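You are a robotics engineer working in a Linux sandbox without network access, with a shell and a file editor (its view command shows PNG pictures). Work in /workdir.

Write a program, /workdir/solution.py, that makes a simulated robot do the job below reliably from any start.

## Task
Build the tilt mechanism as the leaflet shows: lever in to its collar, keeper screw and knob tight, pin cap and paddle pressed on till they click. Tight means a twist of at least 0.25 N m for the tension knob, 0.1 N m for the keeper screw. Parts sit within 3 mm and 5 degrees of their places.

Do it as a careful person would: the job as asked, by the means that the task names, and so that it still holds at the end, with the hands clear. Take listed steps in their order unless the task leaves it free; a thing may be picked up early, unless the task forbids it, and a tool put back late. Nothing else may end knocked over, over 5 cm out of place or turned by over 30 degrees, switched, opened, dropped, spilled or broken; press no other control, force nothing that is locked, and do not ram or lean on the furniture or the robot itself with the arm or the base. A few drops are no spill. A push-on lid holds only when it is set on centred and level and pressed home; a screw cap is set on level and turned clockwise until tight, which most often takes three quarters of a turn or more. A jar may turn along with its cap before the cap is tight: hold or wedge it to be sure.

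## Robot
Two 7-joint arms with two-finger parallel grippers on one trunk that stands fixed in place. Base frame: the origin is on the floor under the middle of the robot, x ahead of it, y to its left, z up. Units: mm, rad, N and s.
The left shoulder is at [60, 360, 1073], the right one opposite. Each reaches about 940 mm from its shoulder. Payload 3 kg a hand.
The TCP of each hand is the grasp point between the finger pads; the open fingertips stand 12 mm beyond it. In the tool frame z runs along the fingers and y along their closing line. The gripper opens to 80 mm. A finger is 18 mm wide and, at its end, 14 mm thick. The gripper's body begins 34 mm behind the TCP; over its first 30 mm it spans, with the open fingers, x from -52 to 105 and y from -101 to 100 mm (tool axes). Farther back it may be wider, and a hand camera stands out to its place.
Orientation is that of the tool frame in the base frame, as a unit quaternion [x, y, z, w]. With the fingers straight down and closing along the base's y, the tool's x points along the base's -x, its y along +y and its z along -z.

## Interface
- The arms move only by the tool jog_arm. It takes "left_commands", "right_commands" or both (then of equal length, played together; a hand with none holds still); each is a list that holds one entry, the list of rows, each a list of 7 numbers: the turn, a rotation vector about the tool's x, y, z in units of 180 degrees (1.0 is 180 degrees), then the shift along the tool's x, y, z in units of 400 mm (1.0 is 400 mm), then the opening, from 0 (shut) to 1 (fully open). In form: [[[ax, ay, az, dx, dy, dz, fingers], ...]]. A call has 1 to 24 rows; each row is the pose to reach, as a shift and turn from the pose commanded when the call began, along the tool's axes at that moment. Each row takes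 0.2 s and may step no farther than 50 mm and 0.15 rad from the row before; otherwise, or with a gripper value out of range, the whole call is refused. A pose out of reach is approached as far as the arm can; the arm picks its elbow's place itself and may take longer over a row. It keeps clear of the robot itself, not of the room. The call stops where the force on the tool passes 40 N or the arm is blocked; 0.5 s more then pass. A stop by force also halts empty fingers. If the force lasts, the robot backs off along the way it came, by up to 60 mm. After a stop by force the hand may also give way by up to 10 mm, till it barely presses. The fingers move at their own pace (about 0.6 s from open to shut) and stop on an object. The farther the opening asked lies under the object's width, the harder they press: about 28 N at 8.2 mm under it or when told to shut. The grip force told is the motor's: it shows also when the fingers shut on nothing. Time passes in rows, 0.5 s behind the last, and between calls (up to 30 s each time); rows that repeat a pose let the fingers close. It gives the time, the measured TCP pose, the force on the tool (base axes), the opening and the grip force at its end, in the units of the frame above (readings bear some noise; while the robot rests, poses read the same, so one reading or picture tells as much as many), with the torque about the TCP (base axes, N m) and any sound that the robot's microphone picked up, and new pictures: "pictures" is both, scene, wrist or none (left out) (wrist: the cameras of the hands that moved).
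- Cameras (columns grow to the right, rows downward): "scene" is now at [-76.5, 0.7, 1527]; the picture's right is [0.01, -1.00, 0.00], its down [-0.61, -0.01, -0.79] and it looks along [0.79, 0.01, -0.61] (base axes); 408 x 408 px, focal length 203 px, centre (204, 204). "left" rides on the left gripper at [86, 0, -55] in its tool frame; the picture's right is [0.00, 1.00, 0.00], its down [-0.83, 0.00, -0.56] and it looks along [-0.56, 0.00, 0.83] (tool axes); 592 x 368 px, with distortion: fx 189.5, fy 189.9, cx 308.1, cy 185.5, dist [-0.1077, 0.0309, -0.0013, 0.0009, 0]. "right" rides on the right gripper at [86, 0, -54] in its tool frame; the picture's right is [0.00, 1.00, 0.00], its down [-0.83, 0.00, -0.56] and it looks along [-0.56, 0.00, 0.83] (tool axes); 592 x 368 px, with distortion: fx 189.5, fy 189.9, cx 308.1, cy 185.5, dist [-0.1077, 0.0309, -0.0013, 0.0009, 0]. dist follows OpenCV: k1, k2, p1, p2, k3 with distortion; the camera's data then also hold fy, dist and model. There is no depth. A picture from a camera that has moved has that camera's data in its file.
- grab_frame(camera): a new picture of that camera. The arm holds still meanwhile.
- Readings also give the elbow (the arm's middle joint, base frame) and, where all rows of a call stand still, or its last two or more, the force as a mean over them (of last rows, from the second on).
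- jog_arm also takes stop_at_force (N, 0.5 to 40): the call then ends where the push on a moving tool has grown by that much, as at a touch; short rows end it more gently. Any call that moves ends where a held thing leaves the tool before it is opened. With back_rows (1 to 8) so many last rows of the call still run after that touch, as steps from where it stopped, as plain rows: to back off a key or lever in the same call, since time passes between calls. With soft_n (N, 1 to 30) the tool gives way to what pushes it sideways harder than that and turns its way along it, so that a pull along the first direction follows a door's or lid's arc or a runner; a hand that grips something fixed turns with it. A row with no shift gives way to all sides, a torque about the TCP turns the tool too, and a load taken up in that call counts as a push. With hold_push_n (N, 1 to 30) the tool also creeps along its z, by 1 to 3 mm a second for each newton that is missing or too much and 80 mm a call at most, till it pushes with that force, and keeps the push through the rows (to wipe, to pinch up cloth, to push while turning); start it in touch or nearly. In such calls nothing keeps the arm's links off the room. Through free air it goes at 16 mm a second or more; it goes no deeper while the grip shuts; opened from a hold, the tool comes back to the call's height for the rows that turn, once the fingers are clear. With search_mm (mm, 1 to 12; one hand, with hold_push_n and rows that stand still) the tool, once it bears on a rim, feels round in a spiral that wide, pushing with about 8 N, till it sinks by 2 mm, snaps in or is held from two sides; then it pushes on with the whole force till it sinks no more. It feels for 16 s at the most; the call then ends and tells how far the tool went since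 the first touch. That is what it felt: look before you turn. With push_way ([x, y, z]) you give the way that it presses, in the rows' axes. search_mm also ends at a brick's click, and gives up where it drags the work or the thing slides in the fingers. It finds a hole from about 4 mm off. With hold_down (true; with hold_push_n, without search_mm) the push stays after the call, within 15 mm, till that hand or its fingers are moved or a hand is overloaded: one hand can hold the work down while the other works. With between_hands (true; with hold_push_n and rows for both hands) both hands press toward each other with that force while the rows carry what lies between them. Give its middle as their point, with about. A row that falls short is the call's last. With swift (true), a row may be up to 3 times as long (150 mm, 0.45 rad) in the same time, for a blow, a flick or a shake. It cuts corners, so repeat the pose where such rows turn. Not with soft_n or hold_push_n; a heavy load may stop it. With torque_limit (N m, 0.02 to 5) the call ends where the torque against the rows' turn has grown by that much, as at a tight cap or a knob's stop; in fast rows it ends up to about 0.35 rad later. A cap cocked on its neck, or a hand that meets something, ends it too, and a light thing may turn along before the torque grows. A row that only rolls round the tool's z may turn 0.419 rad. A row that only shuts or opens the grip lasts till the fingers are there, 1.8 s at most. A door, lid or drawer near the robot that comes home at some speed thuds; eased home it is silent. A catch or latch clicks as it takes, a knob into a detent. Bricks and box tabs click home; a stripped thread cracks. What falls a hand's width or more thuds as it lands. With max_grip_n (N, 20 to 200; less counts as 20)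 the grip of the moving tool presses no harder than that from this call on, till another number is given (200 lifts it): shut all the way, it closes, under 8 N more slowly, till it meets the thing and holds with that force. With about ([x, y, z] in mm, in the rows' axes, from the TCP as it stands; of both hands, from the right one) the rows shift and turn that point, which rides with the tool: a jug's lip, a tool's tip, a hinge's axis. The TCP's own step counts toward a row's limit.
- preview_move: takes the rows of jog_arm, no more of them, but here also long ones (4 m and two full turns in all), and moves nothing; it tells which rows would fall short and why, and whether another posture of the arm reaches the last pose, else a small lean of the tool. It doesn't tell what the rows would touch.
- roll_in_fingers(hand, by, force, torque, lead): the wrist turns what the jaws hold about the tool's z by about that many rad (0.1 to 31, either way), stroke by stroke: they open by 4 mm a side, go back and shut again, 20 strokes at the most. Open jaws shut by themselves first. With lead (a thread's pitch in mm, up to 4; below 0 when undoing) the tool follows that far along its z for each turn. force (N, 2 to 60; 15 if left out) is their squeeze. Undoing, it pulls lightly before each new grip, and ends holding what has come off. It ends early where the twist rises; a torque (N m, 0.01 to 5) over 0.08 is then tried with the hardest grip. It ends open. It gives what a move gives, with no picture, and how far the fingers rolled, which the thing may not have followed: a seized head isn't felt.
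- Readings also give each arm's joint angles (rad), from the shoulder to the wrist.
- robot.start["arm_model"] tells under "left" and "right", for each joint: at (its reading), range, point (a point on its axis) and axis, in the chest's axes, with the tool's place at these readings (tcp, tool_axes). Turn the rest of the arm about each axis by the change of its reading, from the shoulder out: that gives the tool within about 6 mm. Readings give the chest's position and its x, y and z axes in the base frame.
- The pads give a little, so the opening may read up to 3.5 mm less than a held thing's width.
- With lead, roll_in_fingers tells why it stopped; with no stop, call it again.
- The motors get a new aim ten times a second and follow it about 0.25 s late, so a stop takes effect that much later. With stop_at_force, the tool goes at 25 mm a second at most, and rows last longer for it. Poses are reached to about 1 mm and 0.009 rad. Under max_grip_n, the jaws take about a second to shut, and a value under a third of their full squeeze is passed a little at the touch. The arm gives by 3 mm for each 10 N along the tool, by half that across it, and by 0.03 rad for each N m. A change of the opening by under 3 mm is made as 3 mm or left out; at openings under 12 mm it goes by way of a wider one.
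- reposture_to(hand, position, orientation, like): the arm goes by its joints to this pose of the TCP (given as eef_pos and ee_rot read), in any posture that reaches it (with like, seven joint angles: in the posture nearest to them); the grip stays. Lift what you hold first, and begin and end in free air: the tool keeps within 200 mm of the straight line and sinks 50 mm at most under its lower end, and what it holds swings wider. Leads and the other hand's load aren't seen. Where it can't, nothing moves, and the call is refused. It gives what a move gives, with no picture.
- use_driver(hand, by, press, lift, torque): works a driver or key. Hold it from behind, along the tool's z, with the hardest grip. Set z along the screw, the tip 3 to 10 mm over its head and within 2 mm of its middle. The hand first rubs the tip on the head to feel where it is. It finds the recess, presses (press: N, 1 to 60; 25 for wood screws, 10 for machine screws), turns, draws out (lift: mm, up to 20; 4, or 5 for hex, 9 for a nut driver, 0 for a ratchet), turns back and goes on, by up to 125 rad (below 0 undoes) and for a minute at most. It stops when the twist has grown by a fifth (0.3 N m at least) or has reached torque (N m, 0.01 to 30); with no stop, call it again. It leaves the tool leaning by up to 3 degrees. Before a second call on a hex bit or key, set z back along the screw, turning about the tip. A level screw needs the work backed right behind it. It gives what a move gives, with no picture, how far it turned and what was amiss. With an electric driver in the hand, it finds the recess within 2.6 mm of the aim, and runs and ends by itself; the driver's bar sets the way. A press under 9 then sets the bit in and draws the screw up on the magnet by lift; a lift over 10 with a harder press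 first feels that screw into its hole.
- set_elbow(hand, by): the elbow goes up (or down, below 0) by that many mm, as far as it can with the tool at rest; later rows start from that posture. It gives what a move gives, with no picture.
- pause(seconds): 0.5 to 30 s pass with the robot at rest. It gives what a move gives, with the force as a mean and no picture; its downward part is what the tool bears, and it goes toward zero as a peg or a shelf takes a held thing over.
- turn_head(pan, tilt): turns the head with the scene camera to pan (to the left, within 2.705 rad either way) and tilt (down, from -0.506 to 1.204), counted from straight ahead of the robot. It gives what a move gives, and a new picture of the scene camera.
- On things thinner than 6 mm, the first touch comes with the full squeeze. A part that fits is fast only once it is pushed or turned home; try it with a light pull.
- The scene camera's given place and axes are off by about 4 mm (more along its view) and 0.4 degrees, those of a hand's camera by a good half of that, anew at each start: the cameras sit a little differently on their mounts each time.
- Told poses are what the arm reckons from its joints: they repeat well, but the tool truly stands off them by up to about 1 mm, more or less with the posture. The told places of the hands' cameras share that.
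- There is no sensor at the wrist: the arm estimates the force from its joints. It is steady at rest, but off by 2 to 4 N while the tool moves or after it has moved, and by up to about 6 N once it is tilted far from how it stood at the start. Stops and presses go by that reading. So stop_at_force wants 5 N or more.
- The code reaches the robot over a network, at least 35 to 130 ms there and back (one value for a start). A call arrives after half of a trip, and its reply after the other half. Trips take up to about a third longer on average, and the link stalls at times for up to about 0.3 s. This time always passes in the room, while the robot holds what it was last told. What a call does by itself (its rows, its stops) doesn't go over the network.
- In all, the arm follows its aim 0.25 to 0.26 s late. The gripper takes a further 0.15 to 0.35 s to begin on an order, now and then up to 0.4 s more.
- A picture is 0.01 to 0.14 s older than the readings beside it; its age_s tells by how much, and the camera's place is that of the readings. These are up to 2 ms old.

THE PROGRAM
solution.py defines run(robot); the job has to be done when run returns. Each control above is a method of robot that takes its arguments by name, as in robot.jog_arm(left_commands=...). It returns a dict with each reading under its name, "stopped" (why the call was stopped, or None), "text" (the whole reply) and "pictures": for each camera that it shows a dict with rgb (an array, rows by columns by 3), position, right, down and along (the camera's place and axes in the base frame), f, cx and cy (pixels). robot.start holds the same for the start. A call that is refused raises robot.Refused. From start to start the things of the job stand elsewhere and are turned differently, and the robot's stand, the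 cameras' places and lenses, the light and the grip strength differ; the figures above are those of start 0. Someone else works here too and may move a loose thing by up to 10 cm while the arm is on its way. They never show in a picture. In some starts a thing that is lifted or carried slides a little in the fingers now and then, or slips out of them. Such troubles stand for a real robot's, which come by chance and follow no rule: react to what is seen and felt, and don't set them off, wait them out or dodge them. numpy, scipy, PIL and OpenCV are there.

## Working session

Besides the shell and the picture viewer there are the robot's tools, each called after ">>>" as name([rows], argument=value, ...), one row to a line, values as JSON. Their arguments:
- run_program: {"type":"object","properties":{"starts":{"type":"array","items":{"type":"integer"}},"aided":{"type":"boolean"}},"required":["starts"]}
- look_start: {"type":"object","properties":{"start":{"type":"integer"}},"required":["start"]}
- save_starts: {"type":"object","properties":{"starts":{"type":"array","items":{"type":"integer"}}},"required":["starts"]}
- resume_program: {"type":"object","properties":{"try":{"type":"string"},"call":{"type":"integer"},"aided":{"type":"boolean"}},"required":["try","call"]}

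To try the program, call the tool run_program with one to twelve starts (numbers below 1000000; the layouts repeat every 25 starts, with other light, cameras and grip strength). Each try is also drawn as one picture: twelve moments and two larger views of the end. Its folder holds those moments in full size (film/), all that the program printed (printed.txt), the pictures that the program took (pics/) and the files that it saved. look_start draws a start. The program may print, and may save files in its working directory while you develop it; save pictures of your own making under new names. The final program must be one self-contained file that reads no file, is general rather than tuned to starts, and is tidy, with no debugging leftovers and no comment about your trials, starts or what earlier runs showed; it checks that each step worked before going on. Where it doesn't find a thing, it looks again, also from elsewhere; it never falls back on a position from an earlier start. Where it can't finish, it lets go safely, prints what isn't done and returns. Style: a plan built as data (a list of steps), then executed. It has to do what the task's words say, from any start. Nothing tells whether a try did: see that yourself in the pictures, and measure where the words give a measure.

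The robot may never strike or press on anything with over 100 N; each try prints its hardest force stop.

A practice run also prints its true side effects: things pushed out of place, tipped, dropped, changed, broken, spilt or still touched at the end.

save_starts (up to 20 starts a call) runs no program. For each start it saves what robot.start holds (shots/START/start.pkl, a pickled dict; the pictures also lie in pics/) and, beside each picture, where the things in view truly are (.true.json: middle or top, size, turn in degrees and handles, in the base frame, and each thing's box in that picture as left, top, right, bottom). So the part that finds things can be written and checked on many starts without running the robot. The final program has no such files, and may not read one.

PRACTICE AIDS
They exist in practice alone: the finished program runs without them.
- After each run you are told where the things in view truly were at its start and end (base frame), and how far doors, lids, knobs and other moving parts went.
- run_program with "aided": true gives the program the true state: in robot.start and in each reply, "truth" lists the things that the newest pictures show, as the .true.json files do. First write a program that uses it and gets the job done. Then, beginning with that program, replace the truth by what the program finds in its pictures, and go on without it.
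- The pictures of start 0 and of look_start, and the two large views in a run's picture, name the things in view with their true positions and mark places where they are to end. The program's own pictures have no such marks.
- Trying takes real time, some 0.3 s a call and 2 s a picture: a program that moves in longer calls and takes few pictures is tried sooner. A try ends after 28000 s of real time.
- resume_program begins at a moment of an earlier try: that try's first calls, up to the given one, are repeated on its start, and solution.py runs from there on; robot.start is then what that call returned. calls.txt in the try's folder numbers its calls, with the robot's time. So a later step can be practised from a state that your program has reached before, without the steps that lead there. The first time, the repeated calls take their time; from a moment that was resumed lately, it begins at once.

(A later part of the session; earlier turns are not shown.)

```bash
cd /workdir; cut -c1-260 runs/027_start19/log.txt | sed 's/ q \[[^]]*\]//' | head -150
```

```text
   0    0.0 PRINT find the parts
   0    0.0 ==== STEP 0 survey cpu 0
   1    0.0 l LOOK survey
   2    1.9 l jog_ {left: 6} p [629.3, 169.8, 924.8] z [-0.0, 0.0, -1.0] F [0.8, 0.1, -0.3] op 80.0   survey
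   3    1.9 l LOOK survey
   4    3.1 l jog_ {left: 3} p [739.6, 200.2, 925.3] z [-0.21, 0.0, -0.98] F [-0.2, -1.0, 0.2] op 80.0   survey
   5    3.1 l LOOK survey
   6    5.1 l jog_ {left: 7} p [749.8, 440.3, 924.9] z [-0.21, -0.0, -0.98] F [-0.4, -0.4, 0.3] op 80.0   survey
   7    5.1 l LOOK survey
   8    6.5 l jog_ {left: 4} p [630.0, 459.4, 925.6] z [0.01, -0.0, -1.0] F [2.7, 0.6, 0.7] op 80.0   survey
   9    6.5 l LOOK survey
  10    9.1 l jog_ {left: 6} p [471.0, 420.2, 1039.9] z [0.0, -0.0, -1.0] F [0.7, 0.4, -1.7] op 80.0   survey
  10    9.1   MOUNT left [1.25, 1.43, 0.31, 0.0, 0.03, -0.12] 
  11    9.1 r LOOK survey
  12   10.8 r jog_ {right: 5} p [629.9, -70.0, 925.2] z [-0.0, -0.0, -1.0] F [-0.9, 0.2, 0.7] op 80.0   survey
  13   10.8 r LOOK survey
  14   12.1 r jog_ {right: 3} p [739.8, -100.4, 925.2] z [-0.21, -0.0, -0.98] F [-1.0, 0.8, 0.4] op 80.0   survey
  15   12.1 r LOOK survey
  16   14.1 r jog_ {right: 7} p [749.6, -340.4, 925.4] z [-0.21, -0.0, -0.98] F [-0.5, 0.5, -0.5] op 80.0   survey
  17   14.1 r LOOK survey
  18   15.5 r jog_ {right: 4} p [629.7, -359.7, 925.0] z [0.0, -0.0, -1.0] F [0.0, 1.9, -0.6] op 80.0   survey
  19   15.5 r LOOK survey
  20   17.3 r jog_ {right: 6} p [469.7, -420.1, 1039.8] z [0.0, -0.0, -1.0] F [1.5, 1.2, -1.2] op 80.0   survey
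  20   17.3   MOUNT right [-2.66, 1.39, -3.21, -0.09, -0.03, 0.12] 
  20   17.3   SEARCH plate 0.44 err[-0.3, -0.2, 0.3] dyaw -0.0 tilt 0 | 0.17 err[61.0, -0.1, -0.2] dyaw 0.0 tilt 0 | 0.14 err[-62.1, -0.3, 0.0] dyaw 0.0 tilt 0 cpu 0.9
  20   17.3   SEARCH gas lift 0.47 err[-0.3, 0.1, -0.3] tilt 90 cpu 0.5
  20   17.3   SEARCH housing 0.59 err[0.7, -0.0, 0.8] dyaw -0.0 tilt 0 | 0.33 err[-65.7, -0.1, 1.0] dyaw 180.0 tilt 0 | 0.13 err[37.6, -0.1, 0.9] dyaw 0.1 tilt 0 cpu 1.2
  20   17.3   SEARCH screwdriver 0.44 err[-1.3, 2.5, -1.2] tilt 0 | 0.14 err[-4.2, 108.4, -1.0] tilt 0 | 0.09 err[2.5, 701.8, -9.9] tilt 0 cpu 1.3
  20   17.3   SEARCH paddle 0.48 err[-0.9, 0.9, -0.6] tilt 90 | 0.24 err[-9.0, -23.3, -0.1] tilt 90 | 0.22 err[-51.7, 725.6, -5.5] tilt 90 cpu 0.6
  20   17.3   SEARCH lever 0.54 err[-0.7, -1.0, 0.3] tilt 90 cpu 0.3
  20   17.3   SEARCH pin 0.58 err[-0.2, -0.1, 0.4] tilt 90 cpu 0.3
  20   17.3   SEARCH washer 0.61 err[0.4, 0.4, 0.9] tilt 0 cpu 0.3
  20   17.3   SEARCH stop 0.74 err[0.2, 0.3, 0.4] tilt 0 cpu 0.5
  20   17.3   SEARCH cap 0.62 err[0.3, 0.1, 0.5] tilt 0 cpu 0.6
  20   17.3   SEARCH keeper 0.53 err[-0.6, -0.1, -0.0] dyaw 0.2 tilt 0 | 0.31 err[75.0, 575.6, -0.1] dyaw -14.8 tilt 0 | 0.22 err[-93.0, 766.5, 3.4] dyaw 103.9 tilt 0 cpu 0.9
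  20   17.3   SEARCH sleeve 0.59 err[0.3, 1.1, -0.6] tilt 20 | 0.23 err[142.2, -200.5, 2.3] tilt 20 | 0.21 err[86.3, -48.9, 2.5] tilt 20 cpu 0.7
  20   17.3   SEARCH spring 0.55 err[0.6, 0.3, -0.5] tilt 0 | 0.18 err[-50.2, 144.5, -0.3] tilt 0 | 0.16 err[-62.0, 162.4, -0.6] tilt 0 cpu 0.6
  20   17.3   SEARCH knob 0.36 err[0.6, 0.1, 0.0] tilt 0 cpu 0.7
  20   17.3   SEARCH screw 0.53 err[0.9, 0.0, 0.0] tilt 76 | 0.24 err[-255.5, -110.2, -8.8] tilt 76 | 0.23 err[-257.0, 61.1, -8.9] tilt 76 cpu 1.5
  20   17.3 PRINT bring the plate within reach of both hands
  20   17.3 ==== STEP 1 bring_plate cpu 12
  21   32.9 l jog_ {left: 14} p [745.0, 157.2, 933.2] z [-0.0, -0.0, -1.0] F [0.7, 0.7, 0.1] op 80.0   bring_plate>locate>confirm>confirm>views>view>travel>follow
  22   32.9 l LOOK bring_plate>locate>confirm>confirm>views>view
  23   35.9 l jog_ {left: 10} p [765.8, 99.9, 932.6] z [-0.0, 0.0, -1.0] F [1.0, 0.0, 0.2] op 80.0   bring_plate>locate>confirm>confirm>views>view>travel>follow
  24   35.9 l LOOK bring_plate>locate>confirm>confirm>views>view
  24   35.9   EXAM plate sup 0.53 n 1765 err[0.1, 0.2, 0.4] dyaw 0.0 tilt 0
  24   35.9   CONFIRM plate True err[0.1, 0.2, 0.0] dyaw 0.0 tilt 0 z [-0.0, -0.0, 1.0]
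  25   37.8 l jog_ {left: 1} p [765.7, 100.0, 932.7] z [0.0, 0.0, -1.0] F [0.8, 0.1, 0.1] op 80.0   bring_plate>fetch>locate>confirm>confirm>views>view>travel>follow
  26   37.8 l LOOK bring_plate>fetch>locate>confirm>confirm>views>view
  27   40.6 l jog_ {left: 10} p [745.3, 156.2, 932.3] z [0.01, -0.0, -1.0] F [0.7, -1.3, -0.7] op 80.0   bring_plate>fetch>locate>confirm>confirm>views>view>travel>follow
  28   40.6 l LOOK bring_plate>fetch>locate>confirm>confirm>views>view
  28   40.6   EXAM plate sup 0.54 n 1766 err[0.1, 0.3, 0.2] dyaw 0.0 tilt 0
  28   40.6   CONFIRM plate True err[0.1, 0.3, 0.0] dyaw 0.0 tilt 0 z [0.0, 0.0, 1.0]
  28   40.6   PICK plate left grip 0 cost -0.2 to [690.1, 155.1, 749.0]
  29   42.0 l jog_ {left: 3} p [745.3, 156.4, 932.2] z [0.0, -0.0, -1.0] F [0.5, -0.9, -0.7] op 80.0   bring_plate>fetch>pick>pick>travel>fingers
  30   43.4 l jog_ {left: 3} p [784.3, 140.3, 853.7] z [-0.0, 0.0, -1.0] F [-0.1, -1.1, 0.8] op 80.0   bring_plate>fetch>pick>pick>travel>follow
  31   43.4 l LOOK bring_plate>fetch>pick>pick
  31   43.4   FIT pick plate shots [31] sup 0.57 n 700 moved [0.5, -0.3, 0.1] turned [0.0, -0.0, 0.0] err[0.6, 0.0, 0.1] dyaw 0.1 tilt 0
  32   45.9 l jog_ {left: 9, saf: 6} p [785.8, 140.2, 812.3] z [-0.0, 0.0, -1.0] F [0.0, 0.0, 1.8] op 80.0   bring_plate>fetch>pick>pick>feel
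  33   47.2 l jog_ {left: 4, saf: 6} p [785.6, 140.0, 804.7] z [-0.0, 0.0, -1.0] F [0.2, 0.0, -0.6] op 80.0   bring_plate>fetch>pick>pick>feel
  34   48.8 l jog_ {left: 3} p [785.6, 140.0, 804.7] z [-0.0, 0.0, -1.0] F [0.3, -0.3, -0.1] op 65.9   bring_plate>fetch>pick>pick>fingers
  35   50.5 l jog_ {left: 5} p [785.6, 140.9, 827.5] z [-0.0, 0.0, -1.0] F [-0.1, -0.7, -18.6] op 65.9   bring_plate>fetch>pick>pick
  36   55.2 l jog_ {left: 4, saf: 12} p [685.0, 156.1, 824.3] z [-0.0, -0.0, -1.0] F [2.2, 0.0, -18.6] op 65.9   bring_plate>set_down>approach>travel>follow
  37   55.2 l LOOK bring_plate>set_down
  37   55.2   FIT check_load plate shots [37] sup 0.44 n 512 moved [-0.3, 0.1, 0.5] turned [0.0, -0.2, -0.1] err[0.6, 0.3, 1.2] dyaw 0.2 tilt 0
  38   58.7 l jog_ {left: 13, saf: 10} p [685.5, 155.9, 805.0] z [0.0, 0.0, -1.0] F [0.2, 1.3, -17.2] op 65.9 STOP:stopped in row 13 (left hand): the force on the tool changed by as much as was asked; the commanded pose n
  39   60.2 l jog_ {left: 3} p [685.4, 155.9, 805.1] z [0.0, 0.0, -1.0] F [-0.4, 1.2, 0.1] op 74.1   bring_plate>set_down>let_go>fingers
  40   62.6 l jog_ {left: 9, saf: 12} p [685.6, 156.2, 850.6] z [0.0, 0.0, -1.0] F [0.3, 1.4, -0.7] op 74.1   bring_plate>set_down>let_go>feel
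  41   64.1 l jog_ {left: 4} p [645.5, 171.4, 932.1] z [-0.0, -0.0, -1.0] F [1.5, 1.6, -1.0] op 74.1   bring_plate>sight_plate>views>view>travel>follow
  42   65.7 l jog_ {left: 3} p [645.7, 171.6, 932.1] z [-0.01, 0.0, -1.0] F [1.8, -0.6, -1.6] op 80.0   bring_plate>sight_plate>views>view>travel>fingers
  43   65.7 l LOOK bring_plate>sight_plate>views>view
  43   65.7   FIT fit_plate plate shots [43] sup 0.57 n 882 moved [1.1, -0.2, -0.5] turned [0.0, -0.0, -0.0] err[1.2, -0.1, -0.5] dyaw 0.2 tilt 0
  43   65.7 PRINT calibrate the hand cameras on the plate
  43   65.7 ==== STEP 2 calibrate_cameras cpu 14
  44   68.6 l jog_ {left: 11} p [471.9, 420.9, 1041.1] z [0.0, 0.0, -1.0] F [-0.4, 0.5, -1.7] op 80.0   calibrate_cameras>views>view>park>travel>follow
  45   73.3 r jog_ {right: 20} p [652.9, 123.9, 929.8] z [0.0, -0.01, -1.0] F [0.6, 0.2, -0.7] op 80.0   calibrate_cameras>views>view>travel>follow
  46   73.3 r LOOK calibrate_cameras>views>view
  47   75.9 r jog_ {right: 9} p [620.5, 180.1, 918.6] z [0.18, -0.07, -0.98] F [-0.5, 0.9, 0.1] op 80.0   calibrate_cameras>views>view>travel>follow
  48   75.9 r LOOK calibrate_cameras>views>view
  49   80.4 r jog_ {right: 18} p [702.8, 82.3, 918.2] z [-0.03, 0.19, -0.98] F [-1.2, 0.6, -0.1] op 80.0   calibrate_cameras>views>view>travel>follow
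  50   80.4 r LOOK calibrate_cameras>views>view
  51   85.0 r jog_ {right: 19} p [698.0, 170.0, 935.5] z [0.1, 0.18, -0.98] F [-0.2, 0.2, -1.4] op 80.0   calibrate_cameras>views>view>travel>follow
  52   85.0 r LOOK calibrate_cameras>views>view
  52   85.0   FIT fit_plate plate shots [46, 48, 50, 52] sup 0.49 n 3409 moved [-0.6, 0.8, -1.7] turned [-0.0, 0.0, 0.3] err[0.6, 0.7, -1.7] dyaw 0.5 tilt 0
  52   85.0   MOUNT right [-2.2, 1.68, -3.53, -0.16, -0.02, 0.28] err[0.5, 0.9, -0.9] dyaw 0.3 tilt 0
  53   90.7 r jog_ {right: 24} p [526.5, -272.7, 1014.3] z [0.02, 0.04, -1.0] F [-0.1, 2.1, -1.1] op 80.0   calibrate_cameras>views>view>park>travel>follow
  54   92.8 r jog_ {right: 8} p [469.7, -419.7, 1040.0] z [0.0, -0.0, -1.0] F [-0.7, 1.1, 0.8] op 80.0   calibrate_cameras>views>view>park>travel>follow
  55   95.8 l jog_ {left: 11} p [646.7, 172.6, 931.6] z [-0.0, 0.0, -1.0] F [2.0, 0.1, 0.5] op 80.0   calibrate_cameras>views>view>travel>follow
  56   95.8 l LOOK calibrate_cameras>views>view
  57   98.6 l jog_ {left: 10} p [667.2, 115.1, 932.1] z [-0.0, -0.0, -1.0] F [1.6, 1.2, -0.2] op 80.0   calibrate_cameras>views>view>travel>follow
  58   98.6 l LOOK calibrate_cameras>views>view
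  59  103.6 l jog_ {left: 21} p [699.3, 202.1, 931.4] z [-0.0, 0.0, -1.0] F [0.8, 1.6, -1.0] op 80.0   calibrate_cameras>views>view>travel>follow
  60  103.6 l LOOK calibrate_cameras>views>view
  61  106.0 l jog_ {left: 8} p [642.7, 240.3, 904.4] z [0.18, -0.33, -0.93] F [0.7, -0.2, -0.1] op 80.0   calibrate_cameras>views>view>travel>follow
  62  106.0 l LOOK calibrate_cameras>views>view
  62  106.0   FIT fit_plate plate shots [56, 58, 60, 62] sup 0.53 n 3468 moved [0.0, -0.6, 0.1] turned [-0.0, -0.0, -0.0] err[0.5, 0.4, 0.1] dyaw 0.2 tilt 0
  62  106.0   MOUNT left [1.28, 1.16, 0.01, 0.11, -0.01, -0.2] err[0.2, 0.2, -0.6] dyaw 0.3 tilt 0
  62  106.0 PRINT set the rubber stop on its peg
  62  106.0 ==== STEP 3 mount stop cpu 16
  63  110.4 l jog_ {left: 16} p [674.1, 477.7, 849.8] z [-0.0, -0.0, -1.0] F [-0.2, 1.5, 0.6] op 80.0   mount>bring>fetch>locate>confirm>confirm>views>view>travel>follow
  64  112.5 l jog_ {left: 2, saf: 12} p [673.7, 477.2, 813.5] z [0.0, 0.0, -1.0] F [-0.1, 0.2, -0.5] op 80.0   mount>bring>fetch>locate>confirm>confirm>views>view>travel>follow
  65  112.5 l LOOK mount>bring>fetch>locate>confirm>confirm>views>view
  66  115.5 l jog_ {left: 11} p [674.1, 463.7, 813.4] z [-0.01, -0.0, -1.0] F [2.2, 0.5, -0.4] op 80.0   mount>bring>fetch>locate>confirm>confirm>views>view>travel>follow
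  67  115.5 l LOOK mount>bring>fetch>locate>confirm>confirm>views>view
  67  115.5   EXAM stop sup 0.75 n 140 err[-0.4, -0.0, 0.2] tilt 0
  67  115.5   CONFIRM stop True err[-0.4, -0.0, 0.0] tilt 0 z [-0.0, -0.0, 1.0]
  67  115.5   PICK stop left grip 0 cost 1.1 to [670.1, 158.6, 770.0]
  68  117.7 l jog_ {left: 3} p [673.7, 463.8, 813.1] z [-0.0, -0.0, -1.0] F [1.6, 0.3, -0.5] op 34.3   mount>bring>fetch>pick>pick>travel>fingers
  69  119.7 l jog_ {left: 7} p [664.8, 470.9, 814.1] z [-0.0, -0.0, -1.0] F [2.3, -0.7, -0.8] op 34.3   mount>bring>fetch>pick>pick>travel>follow
  70  119.7 l LOOK mount>bring>fetch>pick>pick
  70  119.7   FIT pick stop shots [70] sup 0.79 n 66 moved [0.4, -0.2, -0.0] turned [-0.0, -0.0, 0.0] err[0.1, -0.3, -0.0] tilt 0
  71  122.3 l jog_ {left: 10, saf: 6} p [665.8, 470.1, 772.4] z [0.0, -0.0, -1.0] F [-0.2, 0.1, 0.4] op 34.3   mount>bring>fetch>pick>pick>feel
  72  123.7 l jog_ {left: 4, saf: 6} p [665.6, 470.7, 764.2] z [-0.0, -0.0, -1.0] F [0.3, 0.2, 0.3] op 34.3   mount>bring>fetch>pick>pick>feel
  73  125.2 l jog_ {left: 3} p [665.6, 470.7, 764.1] z [-0.0, -0.0, -1.0] F [0.6, 0.1, 0.3] op 20.7   mount>bring>fetch>pick>pick>fingers
  74  126.8 l jog_ {left: 5} p [665.1, 470.7, 788.6] z [-0.0, -0.0, -1.0] F [0.8, -1.0, -1.3] op 20.7   mount>bring>fetch>pick>pick
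  75  128.5 l jog_ {left: 1, saf: 12} p [665.3, 470.3, 806.7] z [-0.0, -0.0, -1.0] F [1.0, 0.5, -0.7] op 20.7   mount>bring>approach>travel>follow
  76  133.9 l jog_ {left: 24} p [669.5, 157.1, 849.2] z [-0.0, -0.0, -1.0] F [-0.3, -0.7, -0.1] op 20.7   mount>bring>approach>travel>follow
  77  135.0 l jog_ {left: 1, saf: 12} p [669.5, 157.7, 835.0] z [-0.0, -0.0, -1.0] F [0.4, 0.2, 0.1] op 20.7   mount>bring>approach>travel>follow
  78  135.0 l LOOK mount>insert>insert>take_aim
  78  135.0   FIT check_load stop shots [78] sup 0.44 n 45 moved [-0.8, -1.2, 0.4] turned [-0.0, 0.0, 0.0] err[-0.4, -1.0, 0.3] tilt 0
  78  135.0   FIT fit_plate plate shots [78] sup 0.58 n 551 moved [-0.0, 0.1, 0.5] turned [-0.0, -0.0, -0.0] err[0.1, 0.3, 0.5] dyaw 0.3 tilt 0
  79  135.8 l jog_ {left: 1, saf: 6} p [670.4, 159.0, 835.0] z [-0.0, -0.0, -1.0] F [1.5, 0.3, 0.4] op 20.7   mount>insert>insert>feel
  80  136.8 l jog_ {left: 2} p [670.4, 158.9, 835.0] z [-0.0, -0.0, -1.0] F [1.5, 0.2, 0.4] op 20.7   mount>insert>insert>settle
  81  137.8 l jog_ {left: 2} p [668.7, 157.8, 833.8] z [0.0, 0.0, -1.0] F [1.3, 0.3, -0.3] op 20.7   mount>insert>insert>settle
  82  138.7 l jog_ {left: 2} p [670.5, 159.0, 835.0] z [0.0, 0.0, -1.0] F [0.9, -0.9, 0.1] op 20.7   mount>insert>insert>settle
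  83  144.1 l jog_ {left: 24, saf: 6} p [670.6, 158.4, 787.4] z [0.0, 0.0, -1.0] F [1.6, -0.8, 1.2] op 20.7   mount>insert>insert>feel
  84  145.2 l jog_ {left: 3, saf: 6} p [670.2, 158.4, 785.1] z [0.01, 0.0, -1.0] F [-0.4, -0.3, 4.9] op 20.7   mount>insert>insert>feel
  84  145.2   INSERTED stop True in seat frame [0.3, -0.0, 0.4]
  85  147.2 l jog_ {left: 3} p [670.1, 158.5, 785.1] z [0.0, 0.0, -1.0] F [1.3, 1.6, -0.8] op 29.6   mount>let_go>fingers
  86  149.6 l jog_ {left: 9, saf: 12} p [670.4, 158.6, 827.2] z [0.0, 0.0, -1.0] F [1.7, 1.6, -1.5] op 29.6   mount>let_go>feel
  87  151.4 l jog_ {left: 4, saf: 12} p [666.9, 166.0, 850.5] z [-0.0, 0.0, -1.0] F [0.4, -0.4, -1.2] op 29.6   mount>check_seat>check_seat>views>view>travel>follow
  88  152.7 l jog_ {left: 4} p [662.4, 173.1, 874.3] z [0.0, 0.01, -1.0] F [0.5, -0.5, -0.2] op 29.6   mount>check_seat>check_seat>views>view>travel>follow
  89  154.7 l jog_ {left: 3} p [662.3, 173.0, 874.1] z [0.0, 0.0, -1.0] F [1.5, 0.4, -0.6] op 80.0   mount>check_seat>check_seat>views>view>travel>fingers
  90  154.7 l LOOK mount>check_seat>check_seat>views>view
  90  154.7   FIT fit_plate plate shots [90] sup 0.55 n 728 moved [0.2, -0.4, -0.2] turned [0.0, 0.0, 0.1] err[0.3, -0.1, -0.2] dyaw 0.3 tilt 0
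  90  154.7   FIT check_seat stop shots [90] sup 0.84 n 58 moved [-0.1, -0.0, 0.5] turned [-0.3, -0.1, -0.0] err[0.1, -0.7, 0.5] tilt 0
  90  154.7   SEAT stop True true-in-plate [-20.4, 0.5, 28.0] want [-20.3, 0.0, 28.0]
  90  154.7 PRINT lower the housing between the cheeks
  90  154.7 ==== STEP 4 mount housing cpu 18
  91  157.5 l jog_ {left: 10} p [675.6, 292.3, 892.9] z [0.0, 0.0, -1.0] F [1.1, -0.1, -0.8] op 80.0   mount>bring>fetch>locate>confirm>confirm>views>view>travel>follow
  92  157.5 l LOOK mount>bring>fetch>locate>confirm>confirm>views>view
  93  160.3 l jog_ {left: 10} p [685.5, 319.0, 893.1] z [0.0, 0.0, -1.0] F [0.9, -0.3, -0.8] op 80.0   mount>bring>fetch>locate>confirm>confirm>views>view>travel>follow
  94  160.3 l LOOK mount>bring>fetch>locate>confirm>confirm>views>view
  94  160.3   EXAM housing sup 0.47 n 731 err[-0.2, 0.1, 0.6] dyaw 0.2 tilt 0
  94  160.3   CONFIRM housing True err[-0.2, 0.1, 0.6] dyaw 0.2 tilt 0 z [-0.0, -0.0, 1.0]
  94  160.3   PICK housing left grip 0 cost 0.1 to [704.9, 152.4, 770.0]
  95  162.3 l jog_ {left: 3} p [685.6, 319.0, 893.3] z [0.0, 0.0, -1.0] F [0.9, -0.2, -1.0] op 51.1   mount>bring>fetch>pick>pick>travel>fingers
  96  166.7 l jog_ {left: 19} p [659.8, 300.9, 865.7] z [0.01, 0.0, -1.0] F [0.8, 1.3, 0.1] op 51.1   mount>bring>fetch>pick>pick>travel>follow
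  97  166.7 l LOOK mount>bring>fetch>pick>pick
  97  166.7   FIT pick housing shots [97] sup 0.02 n 352 moved [1.3, 0.2, -0.0] turned [-0.0, 0.0, 0.1] err[-39.8, -70.7, 0.6] dyaw 0.3 tilt 0
```

```bash
cd /workdir && cat > dev/lg.sh <<'E'
#!/bin/sh
# lg.sh RUN [from call] [to call] : compact log
awk -v a=${2:-0} -v b=${3:-99999} '$1>=a && $1<=b' /workdir/runs/$1/log.txt | sed 's/ q \[[^]]*\]//; s/jog_ //; s/{left: /{/; s/{right: /{/; s/the force on the tool changed by as much as was asked; the commanded pose now lies on the row.s line, as far along as the tool got/TOUCH/; s/stopped in row/row/; s/ (left hand)//; s/ (right hand)//; s/-0\.0,/0,/g; s/0\.0,/0,/g; s/, /,/g; s/  */ /g' | awk '{n=split($NF,p,">"); if(n>3){$NF=p[n-2]">"p[n-1]">"p[n]} print}' | cut -c1-${W:-230}
E
sh dev/lg.sh 027_start19 97 | grep -v 'travel>follow\|travel>fingers'; echo; sh dev/lg.sh 027_start6 20 | tail -n +18 | grep -v 'LOOK' | head -90
```

```text
97 166.7 l LOOK fetch>pick>pick
 97 166.7 FIT pick housing shots [97] sup 0.02 n 352 moved [1.3,0.2,-0.0] turned [0,0,0.1] err[-39.8,-70.7,0.6] dyaw 0.3 tilt 0
97 166.7 TROUBLE the housing is no longer where it was fetch>pick>pick
 97 166.7 PRINT trouble: the housing is no longer where it was
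100 171.9 l LOOK sight_plate>views>view
 100 171.9 FIT fit_plate plate shots [100] sup 0.63 n 849 moved [-0.1,0.6,-0.6] turned [0,0,-0.1] err[0.2,0.5,-0.6] dyaw 0.3 tilt 0
102 174.0 l LOOK confirm>views>view
104 176.8 l LOOK confirm>views>view
 104 176.8 EXAM housing sup 0.01 n 662 err[-43.2,-69.7,0.5] dyaw -3.6 tilt 0
 104 176.8 SEARCH housing 0.49 err[-0.1,0.3,0.9] dyaw 0.6 tilt 0 | 0.16 err[-43.8,-0.3,0.8] dyaw 178.8 tilt 0 | 0.15 err[41.1,-1.3,0.7] dyaw -0.6 tilt 0 cpu 0.4
 104 176.8 CONFIRM housing True err[-0.1,0.3,0.6] dyaw 0.6 tilt 0 z [0,0,1.0]
 104 176.8 PICK housing left grip 0 cost 0.1 to [704.8,153.0,770.0]
107 183.9 l LOOK fetch>pick>pick
 107 183.9 FIT pick housing shots [107] sup 0.51 n 344 moved [0.1,-0.5,0.0] turned [0,0,-0.3] err[0,-0.2,0.6] dyaw 0.2 tilt 0
108 186.4 l {9,saf: 6} p [700.9,370.9,823.4] z [0,0,-1.0] F [0.5,-0.3,-0.4] op 51.1 pick>pick>feel
109 187.8 l {4,saf: 6} p [701.2,370.9,816.1] z [0,0,-1.0] F [1.2,0.8,-0.7] op 51.1 pick>pick>feel
110 189.3 l {3} p [700.9,371.0,816.0] z [0,0,-1.0] F [-0.8,-1.0,3.4] op 39.0 pick>pick>fingers
111 190.9 l {5} p [700.4,370.9,840.5] z [0,0,-1.0] F [0.9,1.1,-7.3] op 39.0 fetch>pick>pick
115 198.5 l LOOK insert>insert>take_aim
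 115 198.5 FIT check_load housing shots [115] sup 0.33 n 314 moved [-0.4,0.1,0.5] turned [0,0,0.1] err[0.3,-0.2,0.6] dyaw -0.4 tilt 0
 115 198.5 FIT fit_plate plate shots [115] sup 0.61 n 474 moved [-0.3,0.1,-0.2] turned [0,0,0.1] err[0,0.6,-0.2] dyaw 0.4 tilt 0
116 199.4 l {1,saf: 6} p [670.8,160,905.1] z [0,0,-1.0] F [0.8,-0.3,-5.3] op 39.0 insert>insert>feel
117 200.3 l {2} p [669.7,158.9,904.1] z [0,0,-1.0] F [1.0,0.1,-3.9] op 39.0 insert>insert>settle
118 201.3 l {2} p [669.7,158.9,903.9] z [0,0,-1.0] F [1.0,0.1,-3.9] op 39.0 insert>insert>settle
119 202.2 l {2} p [670.3,160.1,905.2] z [0,0.01,-1.0] F [0.6,-0.4,-4.3] op 39.0 insert>insert>settle
120 206.3 l {24,saf: 6} p [670.5,159.4,876.0] z [0,0.01,-1.0] F [1.9,0.5,-4.7] op 39.0 STOP:row 18: TOUCH insert>insert>feel
 121 207.1 l {1} p [670.5,159.5,878.6] z [0,0.01,-1.0] F [0.5,-0.8,-5.0] op 39.0 mount>insert>insert
122 212.4 l {24,saf: 9} p [670.1,159.6,837.1] z [0,0,-1.0] F [-0.1,-2.4,1.7] op 39.0 insert>insert>feel
123 213.2 l {1,saf: 9} p [670.1,159.5,837.0] z [0,0,-1.0] F [-1.2,-0.6,7.9] op 39.0 insert>insert>feel
 123 213.2 INSERTED housing True in seat frame [0.2,0.4,0.5]
 124 215.4 l {3} p [670.1,159.5,837.0] z [0,0,-1.0] F [1.1,0.1,-0.2] op 47.2 mount>let_go>fingers
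 125 217.7 l {9,saf: 12} p [669.2,160,878.1] z [-0.01,0,-1.0] F [0.5,-0.1,-0.6] op 47.2 mount>let_go>feel
128 222.7 l LOOK check_seat>views>view
 128 222.7 FIT fit_plate plate shots [128] sup 0.65 n 685 moved [0.2,-0.4,-0.6] turned [0,0,-0.1] err[0.1,-0.8,-0.6] dyaw 0.3 tilt 0
 128 222.7 FIT check_seat housing shots [128] sup 0.45 n 278 moved [-0.4,1.0,1.8] turned [0,0.4,-0.0] err[0.3,-0.3,2.4] dyaw 0.2 tilt 0
 128 222.7 SEAT housing True true-in-plate [14.1,0.5,59.0] want [14.7,0,59.6]
 128 222.7 PRINT push the pivot pin through
 128 222.7 ==== STEP 5 mount pin cpu 20
 128 222.7 END cpu 20

 20 21.4 PRINT bring the plate within reach of both hands
 20 21.4 ==== STEP 1 bring_plate cpu 12
21 36.9 l {15} p [747.2,106.2,932.2] z [0,0,-1.0] F [0.1,-0.3,1.0] op 79.9 view>travel>follow
23 40.0 l {11} p [800.5,136.8,931.7] z [0,0,-1.0] F [-0.4,-0.4,0.3] op 79.9 view>travel>follow
 24 40.0 EXAM plate sup 0.46 n 1738 err[0.4,-1.2,0.3] dyaw -0.0 tilt 0
 24 40.0 CONFIRM plate True err[0.4,-1.2,0.0] dyaw -0.0 tilt 0 z [0,0,1.0]
25 41.2 l {1} p [799.7,135.5,932.6] z [0,0,-1.0] F [0.7,-2.8,0.8] op 79.9 view>travel>follow
27 44.5 l {11} p [746.3,105.5,932.1] z [0,0,-1.0] F [1.8,-1.5,0.0] op 79.9 view>travel>follow
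 28 44.5 EXAM plate sup 0.47 n 1737 err[0.4,-1.0,0.4] dyaw -0.0 tilt 0
 28 44.5 CONFIRM plate True err[0.4,-1.0,0.0] dyaw -0.0 tilt 0 z [0,0,1.0]
 28 44.5 PICK plate left grip 0 cost -0.2 to [690.4,104.7,749.0]
29 45.9 l {3} p [746.5,105.5,932.1] z [0,0,-1.0] F [1.9,-1.4,-0.1] op 79.9 pick>travel>fingers
30 47.1 l {3} p [785.8,88.9,854.1] z [0,0,-1.0] F [0.1,-0.8,1.1] op 79.9 pick>travel>follow
 31 47.1 FIT pick plate shots [31] sup 0.58 n 707 moved [0.2,0.9,-0.0] turned [0.1,0,0.0] err[0.5,-0.2,-0.0] dyaw 0.0 tilt 0
32 49.9 l {10,saf: 6} p [785.7,90.2,811.7] z [0,0,-1.0] F [0.5,-0.5,2.7] op 79.9 pick>pick>feel
33 51.3 l {4,saf: 6} p [786.3,90.4,804.1] z [0,0,-1.0] F [1.1,0.2,1.9] op 79.9 pick>pick>feel
34 52.9 l {3} p [786.4,90,804.3] z [0,0,-1.0] F [0.8,0.1,1.7] op 66.0 pick>pick>fingers
35 55.2 l {5} p [785.5,89.9,829.2] z [0,0,-1.0] F [-1.0,-1.1,-19.3] op 66.0 fetch>pick>pick
36 57.2 l {4,saf: 12} p [762.6,93.3,828.3] z [-0.01,0.01,-1.0] F [-0.8,-2.5,-17.1] op 66.0 STOP:row 2: TOUCH approach>travel>follow
36 57.2 TROUBLE the left hand did not get through: row 2: TOUCH approach>travel>follow
 36 57.2 PRINT trouble: the left hand did not get through: row 2: TOUCH
37 61.7 l {3,saf: 12} p [686.5,106.0,823.1] z [0,0,-1.0] F [1.6,-1.1,-16.7] op 66.0 approach>travel>follow
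 38 61.7 FIT check_load plate shots [38] sup 0.24 n 511 moved [-0.6,0.2,-0.5] turned [0.2,0.9,-0.1] err[0,0.4,4.3] dyaw -0.3 tilt 0
 39 64.5 l {12,saf: 10} p [687.0,105.4,809.0] z [0.01,0,-1.0] F [0.4,-1.1,-14.3] op 66.0 STOP:row 10: TOUCH recover>set_down>feel
40 66.6 l {3} p [686.7,106.3,808.1] z [0.02,-0.01,-1.0] F [0.2,0.3,1.6] op 73.9 set_down>let_go>fingers
41 69.0 l {9,saf: 12} p [686.1,106.4,853.7] z [0.02,-0.01,-1.0] F [0.7,-1.6,-1.0] op 73.9 set_down>let_go>feel
42 70.4 l {3} p [644.6,122.3,930.9] z [0.01,-0.01,-1.0] F [2.2,-1.0,0.5] op 73.9 view>travel>follow
43 72.0 l {3} p [644.8,122.5,931.4] z [0.01,-0.01,-1.0] F [2.1,-0.8,0.9] op 79.9 view>travel>fingers
45 75.0 l {11} p [698.4,152.6,931.0] z [0,-0.01,-1.0] F [0,-0.6,1.0] op 79.9 view>travel>follow
 46 75.0 EXAM plate sup 0.47 n 1742 err[0.6,-1.3,0.3] dyaw -0.3 tilt 0
 46 75.0 CONFIRM plate True err[0.6,-1.3,0.0] dyaw -0.3 tilt 0 z [0,0,1.0]
 46 75.0 PRINT calibrate the hand cameras on the plate
 46 75.0 ==== STEP 2 calibrate_cameras cpu 14
47 78.5 l {13} p [467.7,422.1,1036.0] z [0.01,-0.01,-1.0] F [1.3,-1.4,1.4] op 79.9 park>travel>follow
48 83.7 r {18} p [656.4,71.8,930.9] z [0,0,-1.0] F [-1.1,-0.3,0.3] op 79.9 view>travel>follow
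50 86.7 r {11} p [655.4,134.3,930.7] z [0,0,-1.0] F [-0.7,-1.6,-1.7] op 79.9 view>travel>follow
52 92.8 r {21} p [716.7,61.8,930.3] z [0,0,-1.0] F [-0.3,-1.1,-0.1] op 79.9 view>travel>follow
54 95.3 r {8} p [675.2,6.6,902.7] z [0.07,0.36,-0.93] F [0.1,-1.8,0.5] op 79.9 view>travel>follow
 55 95.3 FIT fit_plate plate shots [49,51,53,55] sup 0.37 n 3390 moved [0.1,0.9,-1.1] turned [0,0,-0.0] err[0.7,-0.4,-1.1] dyaw -0.3 tilt 0
56 98.9 r {13} p [594.7,103.2,902.1] z [0.37,0,-0.93] F [-1.4,-1.1,0.1] op 79.9 view>travel>follow
58 104.7 r {24} p [671.5,114.3,927.4] z [0.18,0.13,-0.98] F [-1.2,-0.7,0.7] op 79.9 view>travel>follow
59 107.1 r {9} p [700.2,119.0,936.7] z [0.11,0.18,-0.98] F [-1.6,-0.6,-1.1] op 79.9 view>travel>follow
 60 107.1 SEARCH plate 0.36 err[-0.3,0,-0.9] dyaw -0.3 tilt 0 | 0.09 err[-67.0,11.7,-0.8] dyaw -0.3 tilt 0 | 0.09 err[63.2,-11.6,-1.0] dyaw -0.4 tilt 0 cpu 0.9
 60 107.1 FIT fit_plate plate shots [49,51,53,55,57,60] sup 0.35 n 5092 moved [0,1.4,-1.6] turned [0,0,-0.1] err[0.6,0,-1.6] dyaw -0.4 tilt 0
 60 107.1 FIT fit_plate plate shots [49,51,53,55,57,60] sup 0.35 n 5021 moved [1.0,0,-0.6] turned [0,0,-0.0] err[0.8,0,-1.5] dyaw -0.4 tilt 0
 60 107.1 FIT fit_plate plate shots [49,51,53,55,57,60] sup 0.16 n 5053 moved [-0.1,0,-0.1] turned [0,0,0.1] err[-2.3,-13.2,-1.2] dyaw 179.7 tilt 0
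 60 107.1 FIT fit_plate plate shots [49,51,53,55,57,60] sup 0.09 n 4706 moved [0.1,0.5,-0.7] turned [0,0,0.1] err[-66.9,12.1,-1.4] dyaw -0.3 tilt 0
 60 107.1 FIT fit_plate plate shots [49,51,53,55,57,60] sup 0.09 n 5153 moved [-2.6,0.4,-0.1] turned [0,0,-0.0] err[60.6,-11.2,-1.1] dyaw -0.4 tilt 0
 60 107.1 FIT fit_plate plate shots [49,51,53,55,57,60] sup 0.04 n 4775 moved [0.4,-0.1,-0.7] turned [0,0,0.1] err[-64.8,-3.9,-0.9] dyaw -177.1 tilt 0
 60 107.1 MOUNT right [-2.18,-0.37,1.15,0.21,0.19,-0.13] err[0.3,0.1,-1.6] dyaw -0.1 tilt 0
61 114.8 r {24} p [528.1,-285.0,1013.7] z [0.03,0.05,-1.0] F [-0.9,-1.4,-1.3] op 79.9 park>travel>follow
62 117.0 r {8} p [469.7,-419.8,1039.6] z [0.01,-0.01,-1.0] F [-0.6,-0.7,-0.6] op 79.9 park>travel>follow
63 120.2 l {12} p [653.8,136.9,931.0] z [0.01,0,-1.0] F [-0.4,0.3,0.3] op 79.9 view>travel>follow
65 123.1 l {10} p [653.9,75.8,931.2] z [0,0,-1.0] F [0.8,0.4,0.3] op 79.9 view>travel>follow
67 128.0 l {20} p [714.3,147.0,930.9] z [0,-0.01,-1.0] F [0.3,-0.3,0.2] op 79.9 view>travel>follow
69 132.5 l {18} p [593.0,106.3,903.2] z [0.38,-0.01,-0.93] F [1.7,0.3,1.7] op 79.9 view>travel>follow
 70 132.5 FIT fit_plate plate shots [64,66,68,70] sup 0.46 n 3381 moved [-0.3,-0.6,0.3] turned [0,0,-0.3] err[0,-0.6,0.4] dyaw -0.4 tilt 0
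 70 132.5 MOUNT left [2.56,0.38,0.32,0.36,-0.17,0.08] err[-0.4,-0.9,-1.1] dyaw -0.5 tilt 0
 70 132.5 PRINT set the rubber stop on its peg
 70 132.5 ==== STEP 3 mount stop cpu 19
71 136.5 l {14} p [669.7,338.3,848.4] z [-0.03,-0.21,-0.98] F [-1.0,-1.9,-2.2] op 79.9 view>travel>follow
72 138.7 l {3,saf: 12} p [669.8,338.2,808.2] z [-0.03,-0.21,-0.98] F [-0.6,0.3,0.9] op 79.9 view>travel>follow
74 144.6 l {24} p [666.0,317.5,852.4] z [0.04,-0.19,-0.98] F [0.1,0.4,-0.4] op 79.9 view>travel>follow
75 146.8 l {2,saf: 12} p [666.0,316.9,812.2] z [0.04,-0.19,-0.98] F [1.1,-0.6,1.2] op 79.9 view>travel>follow
 76 146.8 EXAM stop sup 0.69 n 147 err[-0.4,-0.1,0.4] tilt 0
 76 146.8 CONFIRM stop True err[-0.4,-0.1,0.0] tilt 0 z [0,0,1.0]
 76 146.8 PICK stop left grip 1 cost 3.5 to [741.3,599.6,740.0]
77 151.8 l {3} p [666.0,317.0,812.5] z [0.04,-0.19,-0.98] F [1.0,-0.6,1.3] op 33.8 pick>travel>fingers
78 152.7 l {1,saf: 12} p [666.0,317.4,812.7] z [0.02,-0.22,-0.98] F [1.6,-0.7,-0.6] op 33.8 pick>travel>follow
79 153.7 l {1} p [665.2,317.0,813.3] z [-0.01,-0.24,-0.97] F [1.6,-1.4,-1.3] op 33.8 pick>travel>follow
80 154.5 l {1,saf: 12} p [665.4,316.5,813.7] z [-0.03,-0.26,-0.96] F [-0.6,-0.2,-1.7] op 33.8 pick>travel>follow
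 81 154.5 FIT pick stop shots [81] sup 0.65 n 73 moved [0.3,-0.4,-0.0] turned [0,0,-0.0] err[-0.1,-0.6,-0.0] tilt 0
82 157.2 l {10,saf: 6} p [665.6,315.6,771.4] z [-0.03,-0.26,-0.96] F [1.5,-0.8,1.6] op 33.8 pick>pick>feel
83 158.6 l {4,saf: 6} p [665.3,316.1,763.5] z [-0.03,-0.26,-0.96] F [-0.1,-2.1,2.4] op 33.8 pick>pick>feel
84 160.2 l {3} p [665.3,315.8,763.5] z [-0.03,-0.26,-0.96] F [0.1,-1.7,0.6] op 21.1 pick>pick>fingers
85 161.8 l {5} p [665.2,315.8,788.3] z [-0.03,-0.26,-0.96] F [1.0,-0.1,-4.8] op 21.1 fetch>pick>pick
85 161.8 TROUBLE there is no room to place the stop fetch>set_down>approach
 85 161.8 PRINT trouble: there is no room to place the stop
 85 161.8 TROUBLE there is no place to set the stop down recover
 85 161.8 PRINT trouble: there is no place to set the stop down
 85 161.8 TROUBLE there is no place to set the stop down recover
 85 161.8 PRINT trouble: there is no place to set the stop down
 85 161.8 TROUBLE there is no place to set the stop down recover
 85 161.8 PRINT trouble: there is no place to set the stop down
 85 161.8 TROUBLE there is no place to set the stop down recover
 85 161.8 PRINT trouble: there is no place to set the stop down
 85 161.8 ==== STEP -1 recover cpu 24
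 85 161.8 TROUBLE there is no place to set the stop down recover
 85 161.8 PRINT trouble: there is no place to set the stop down
 85 161.8 TROUBLE there is no place to set the stop down recover
```

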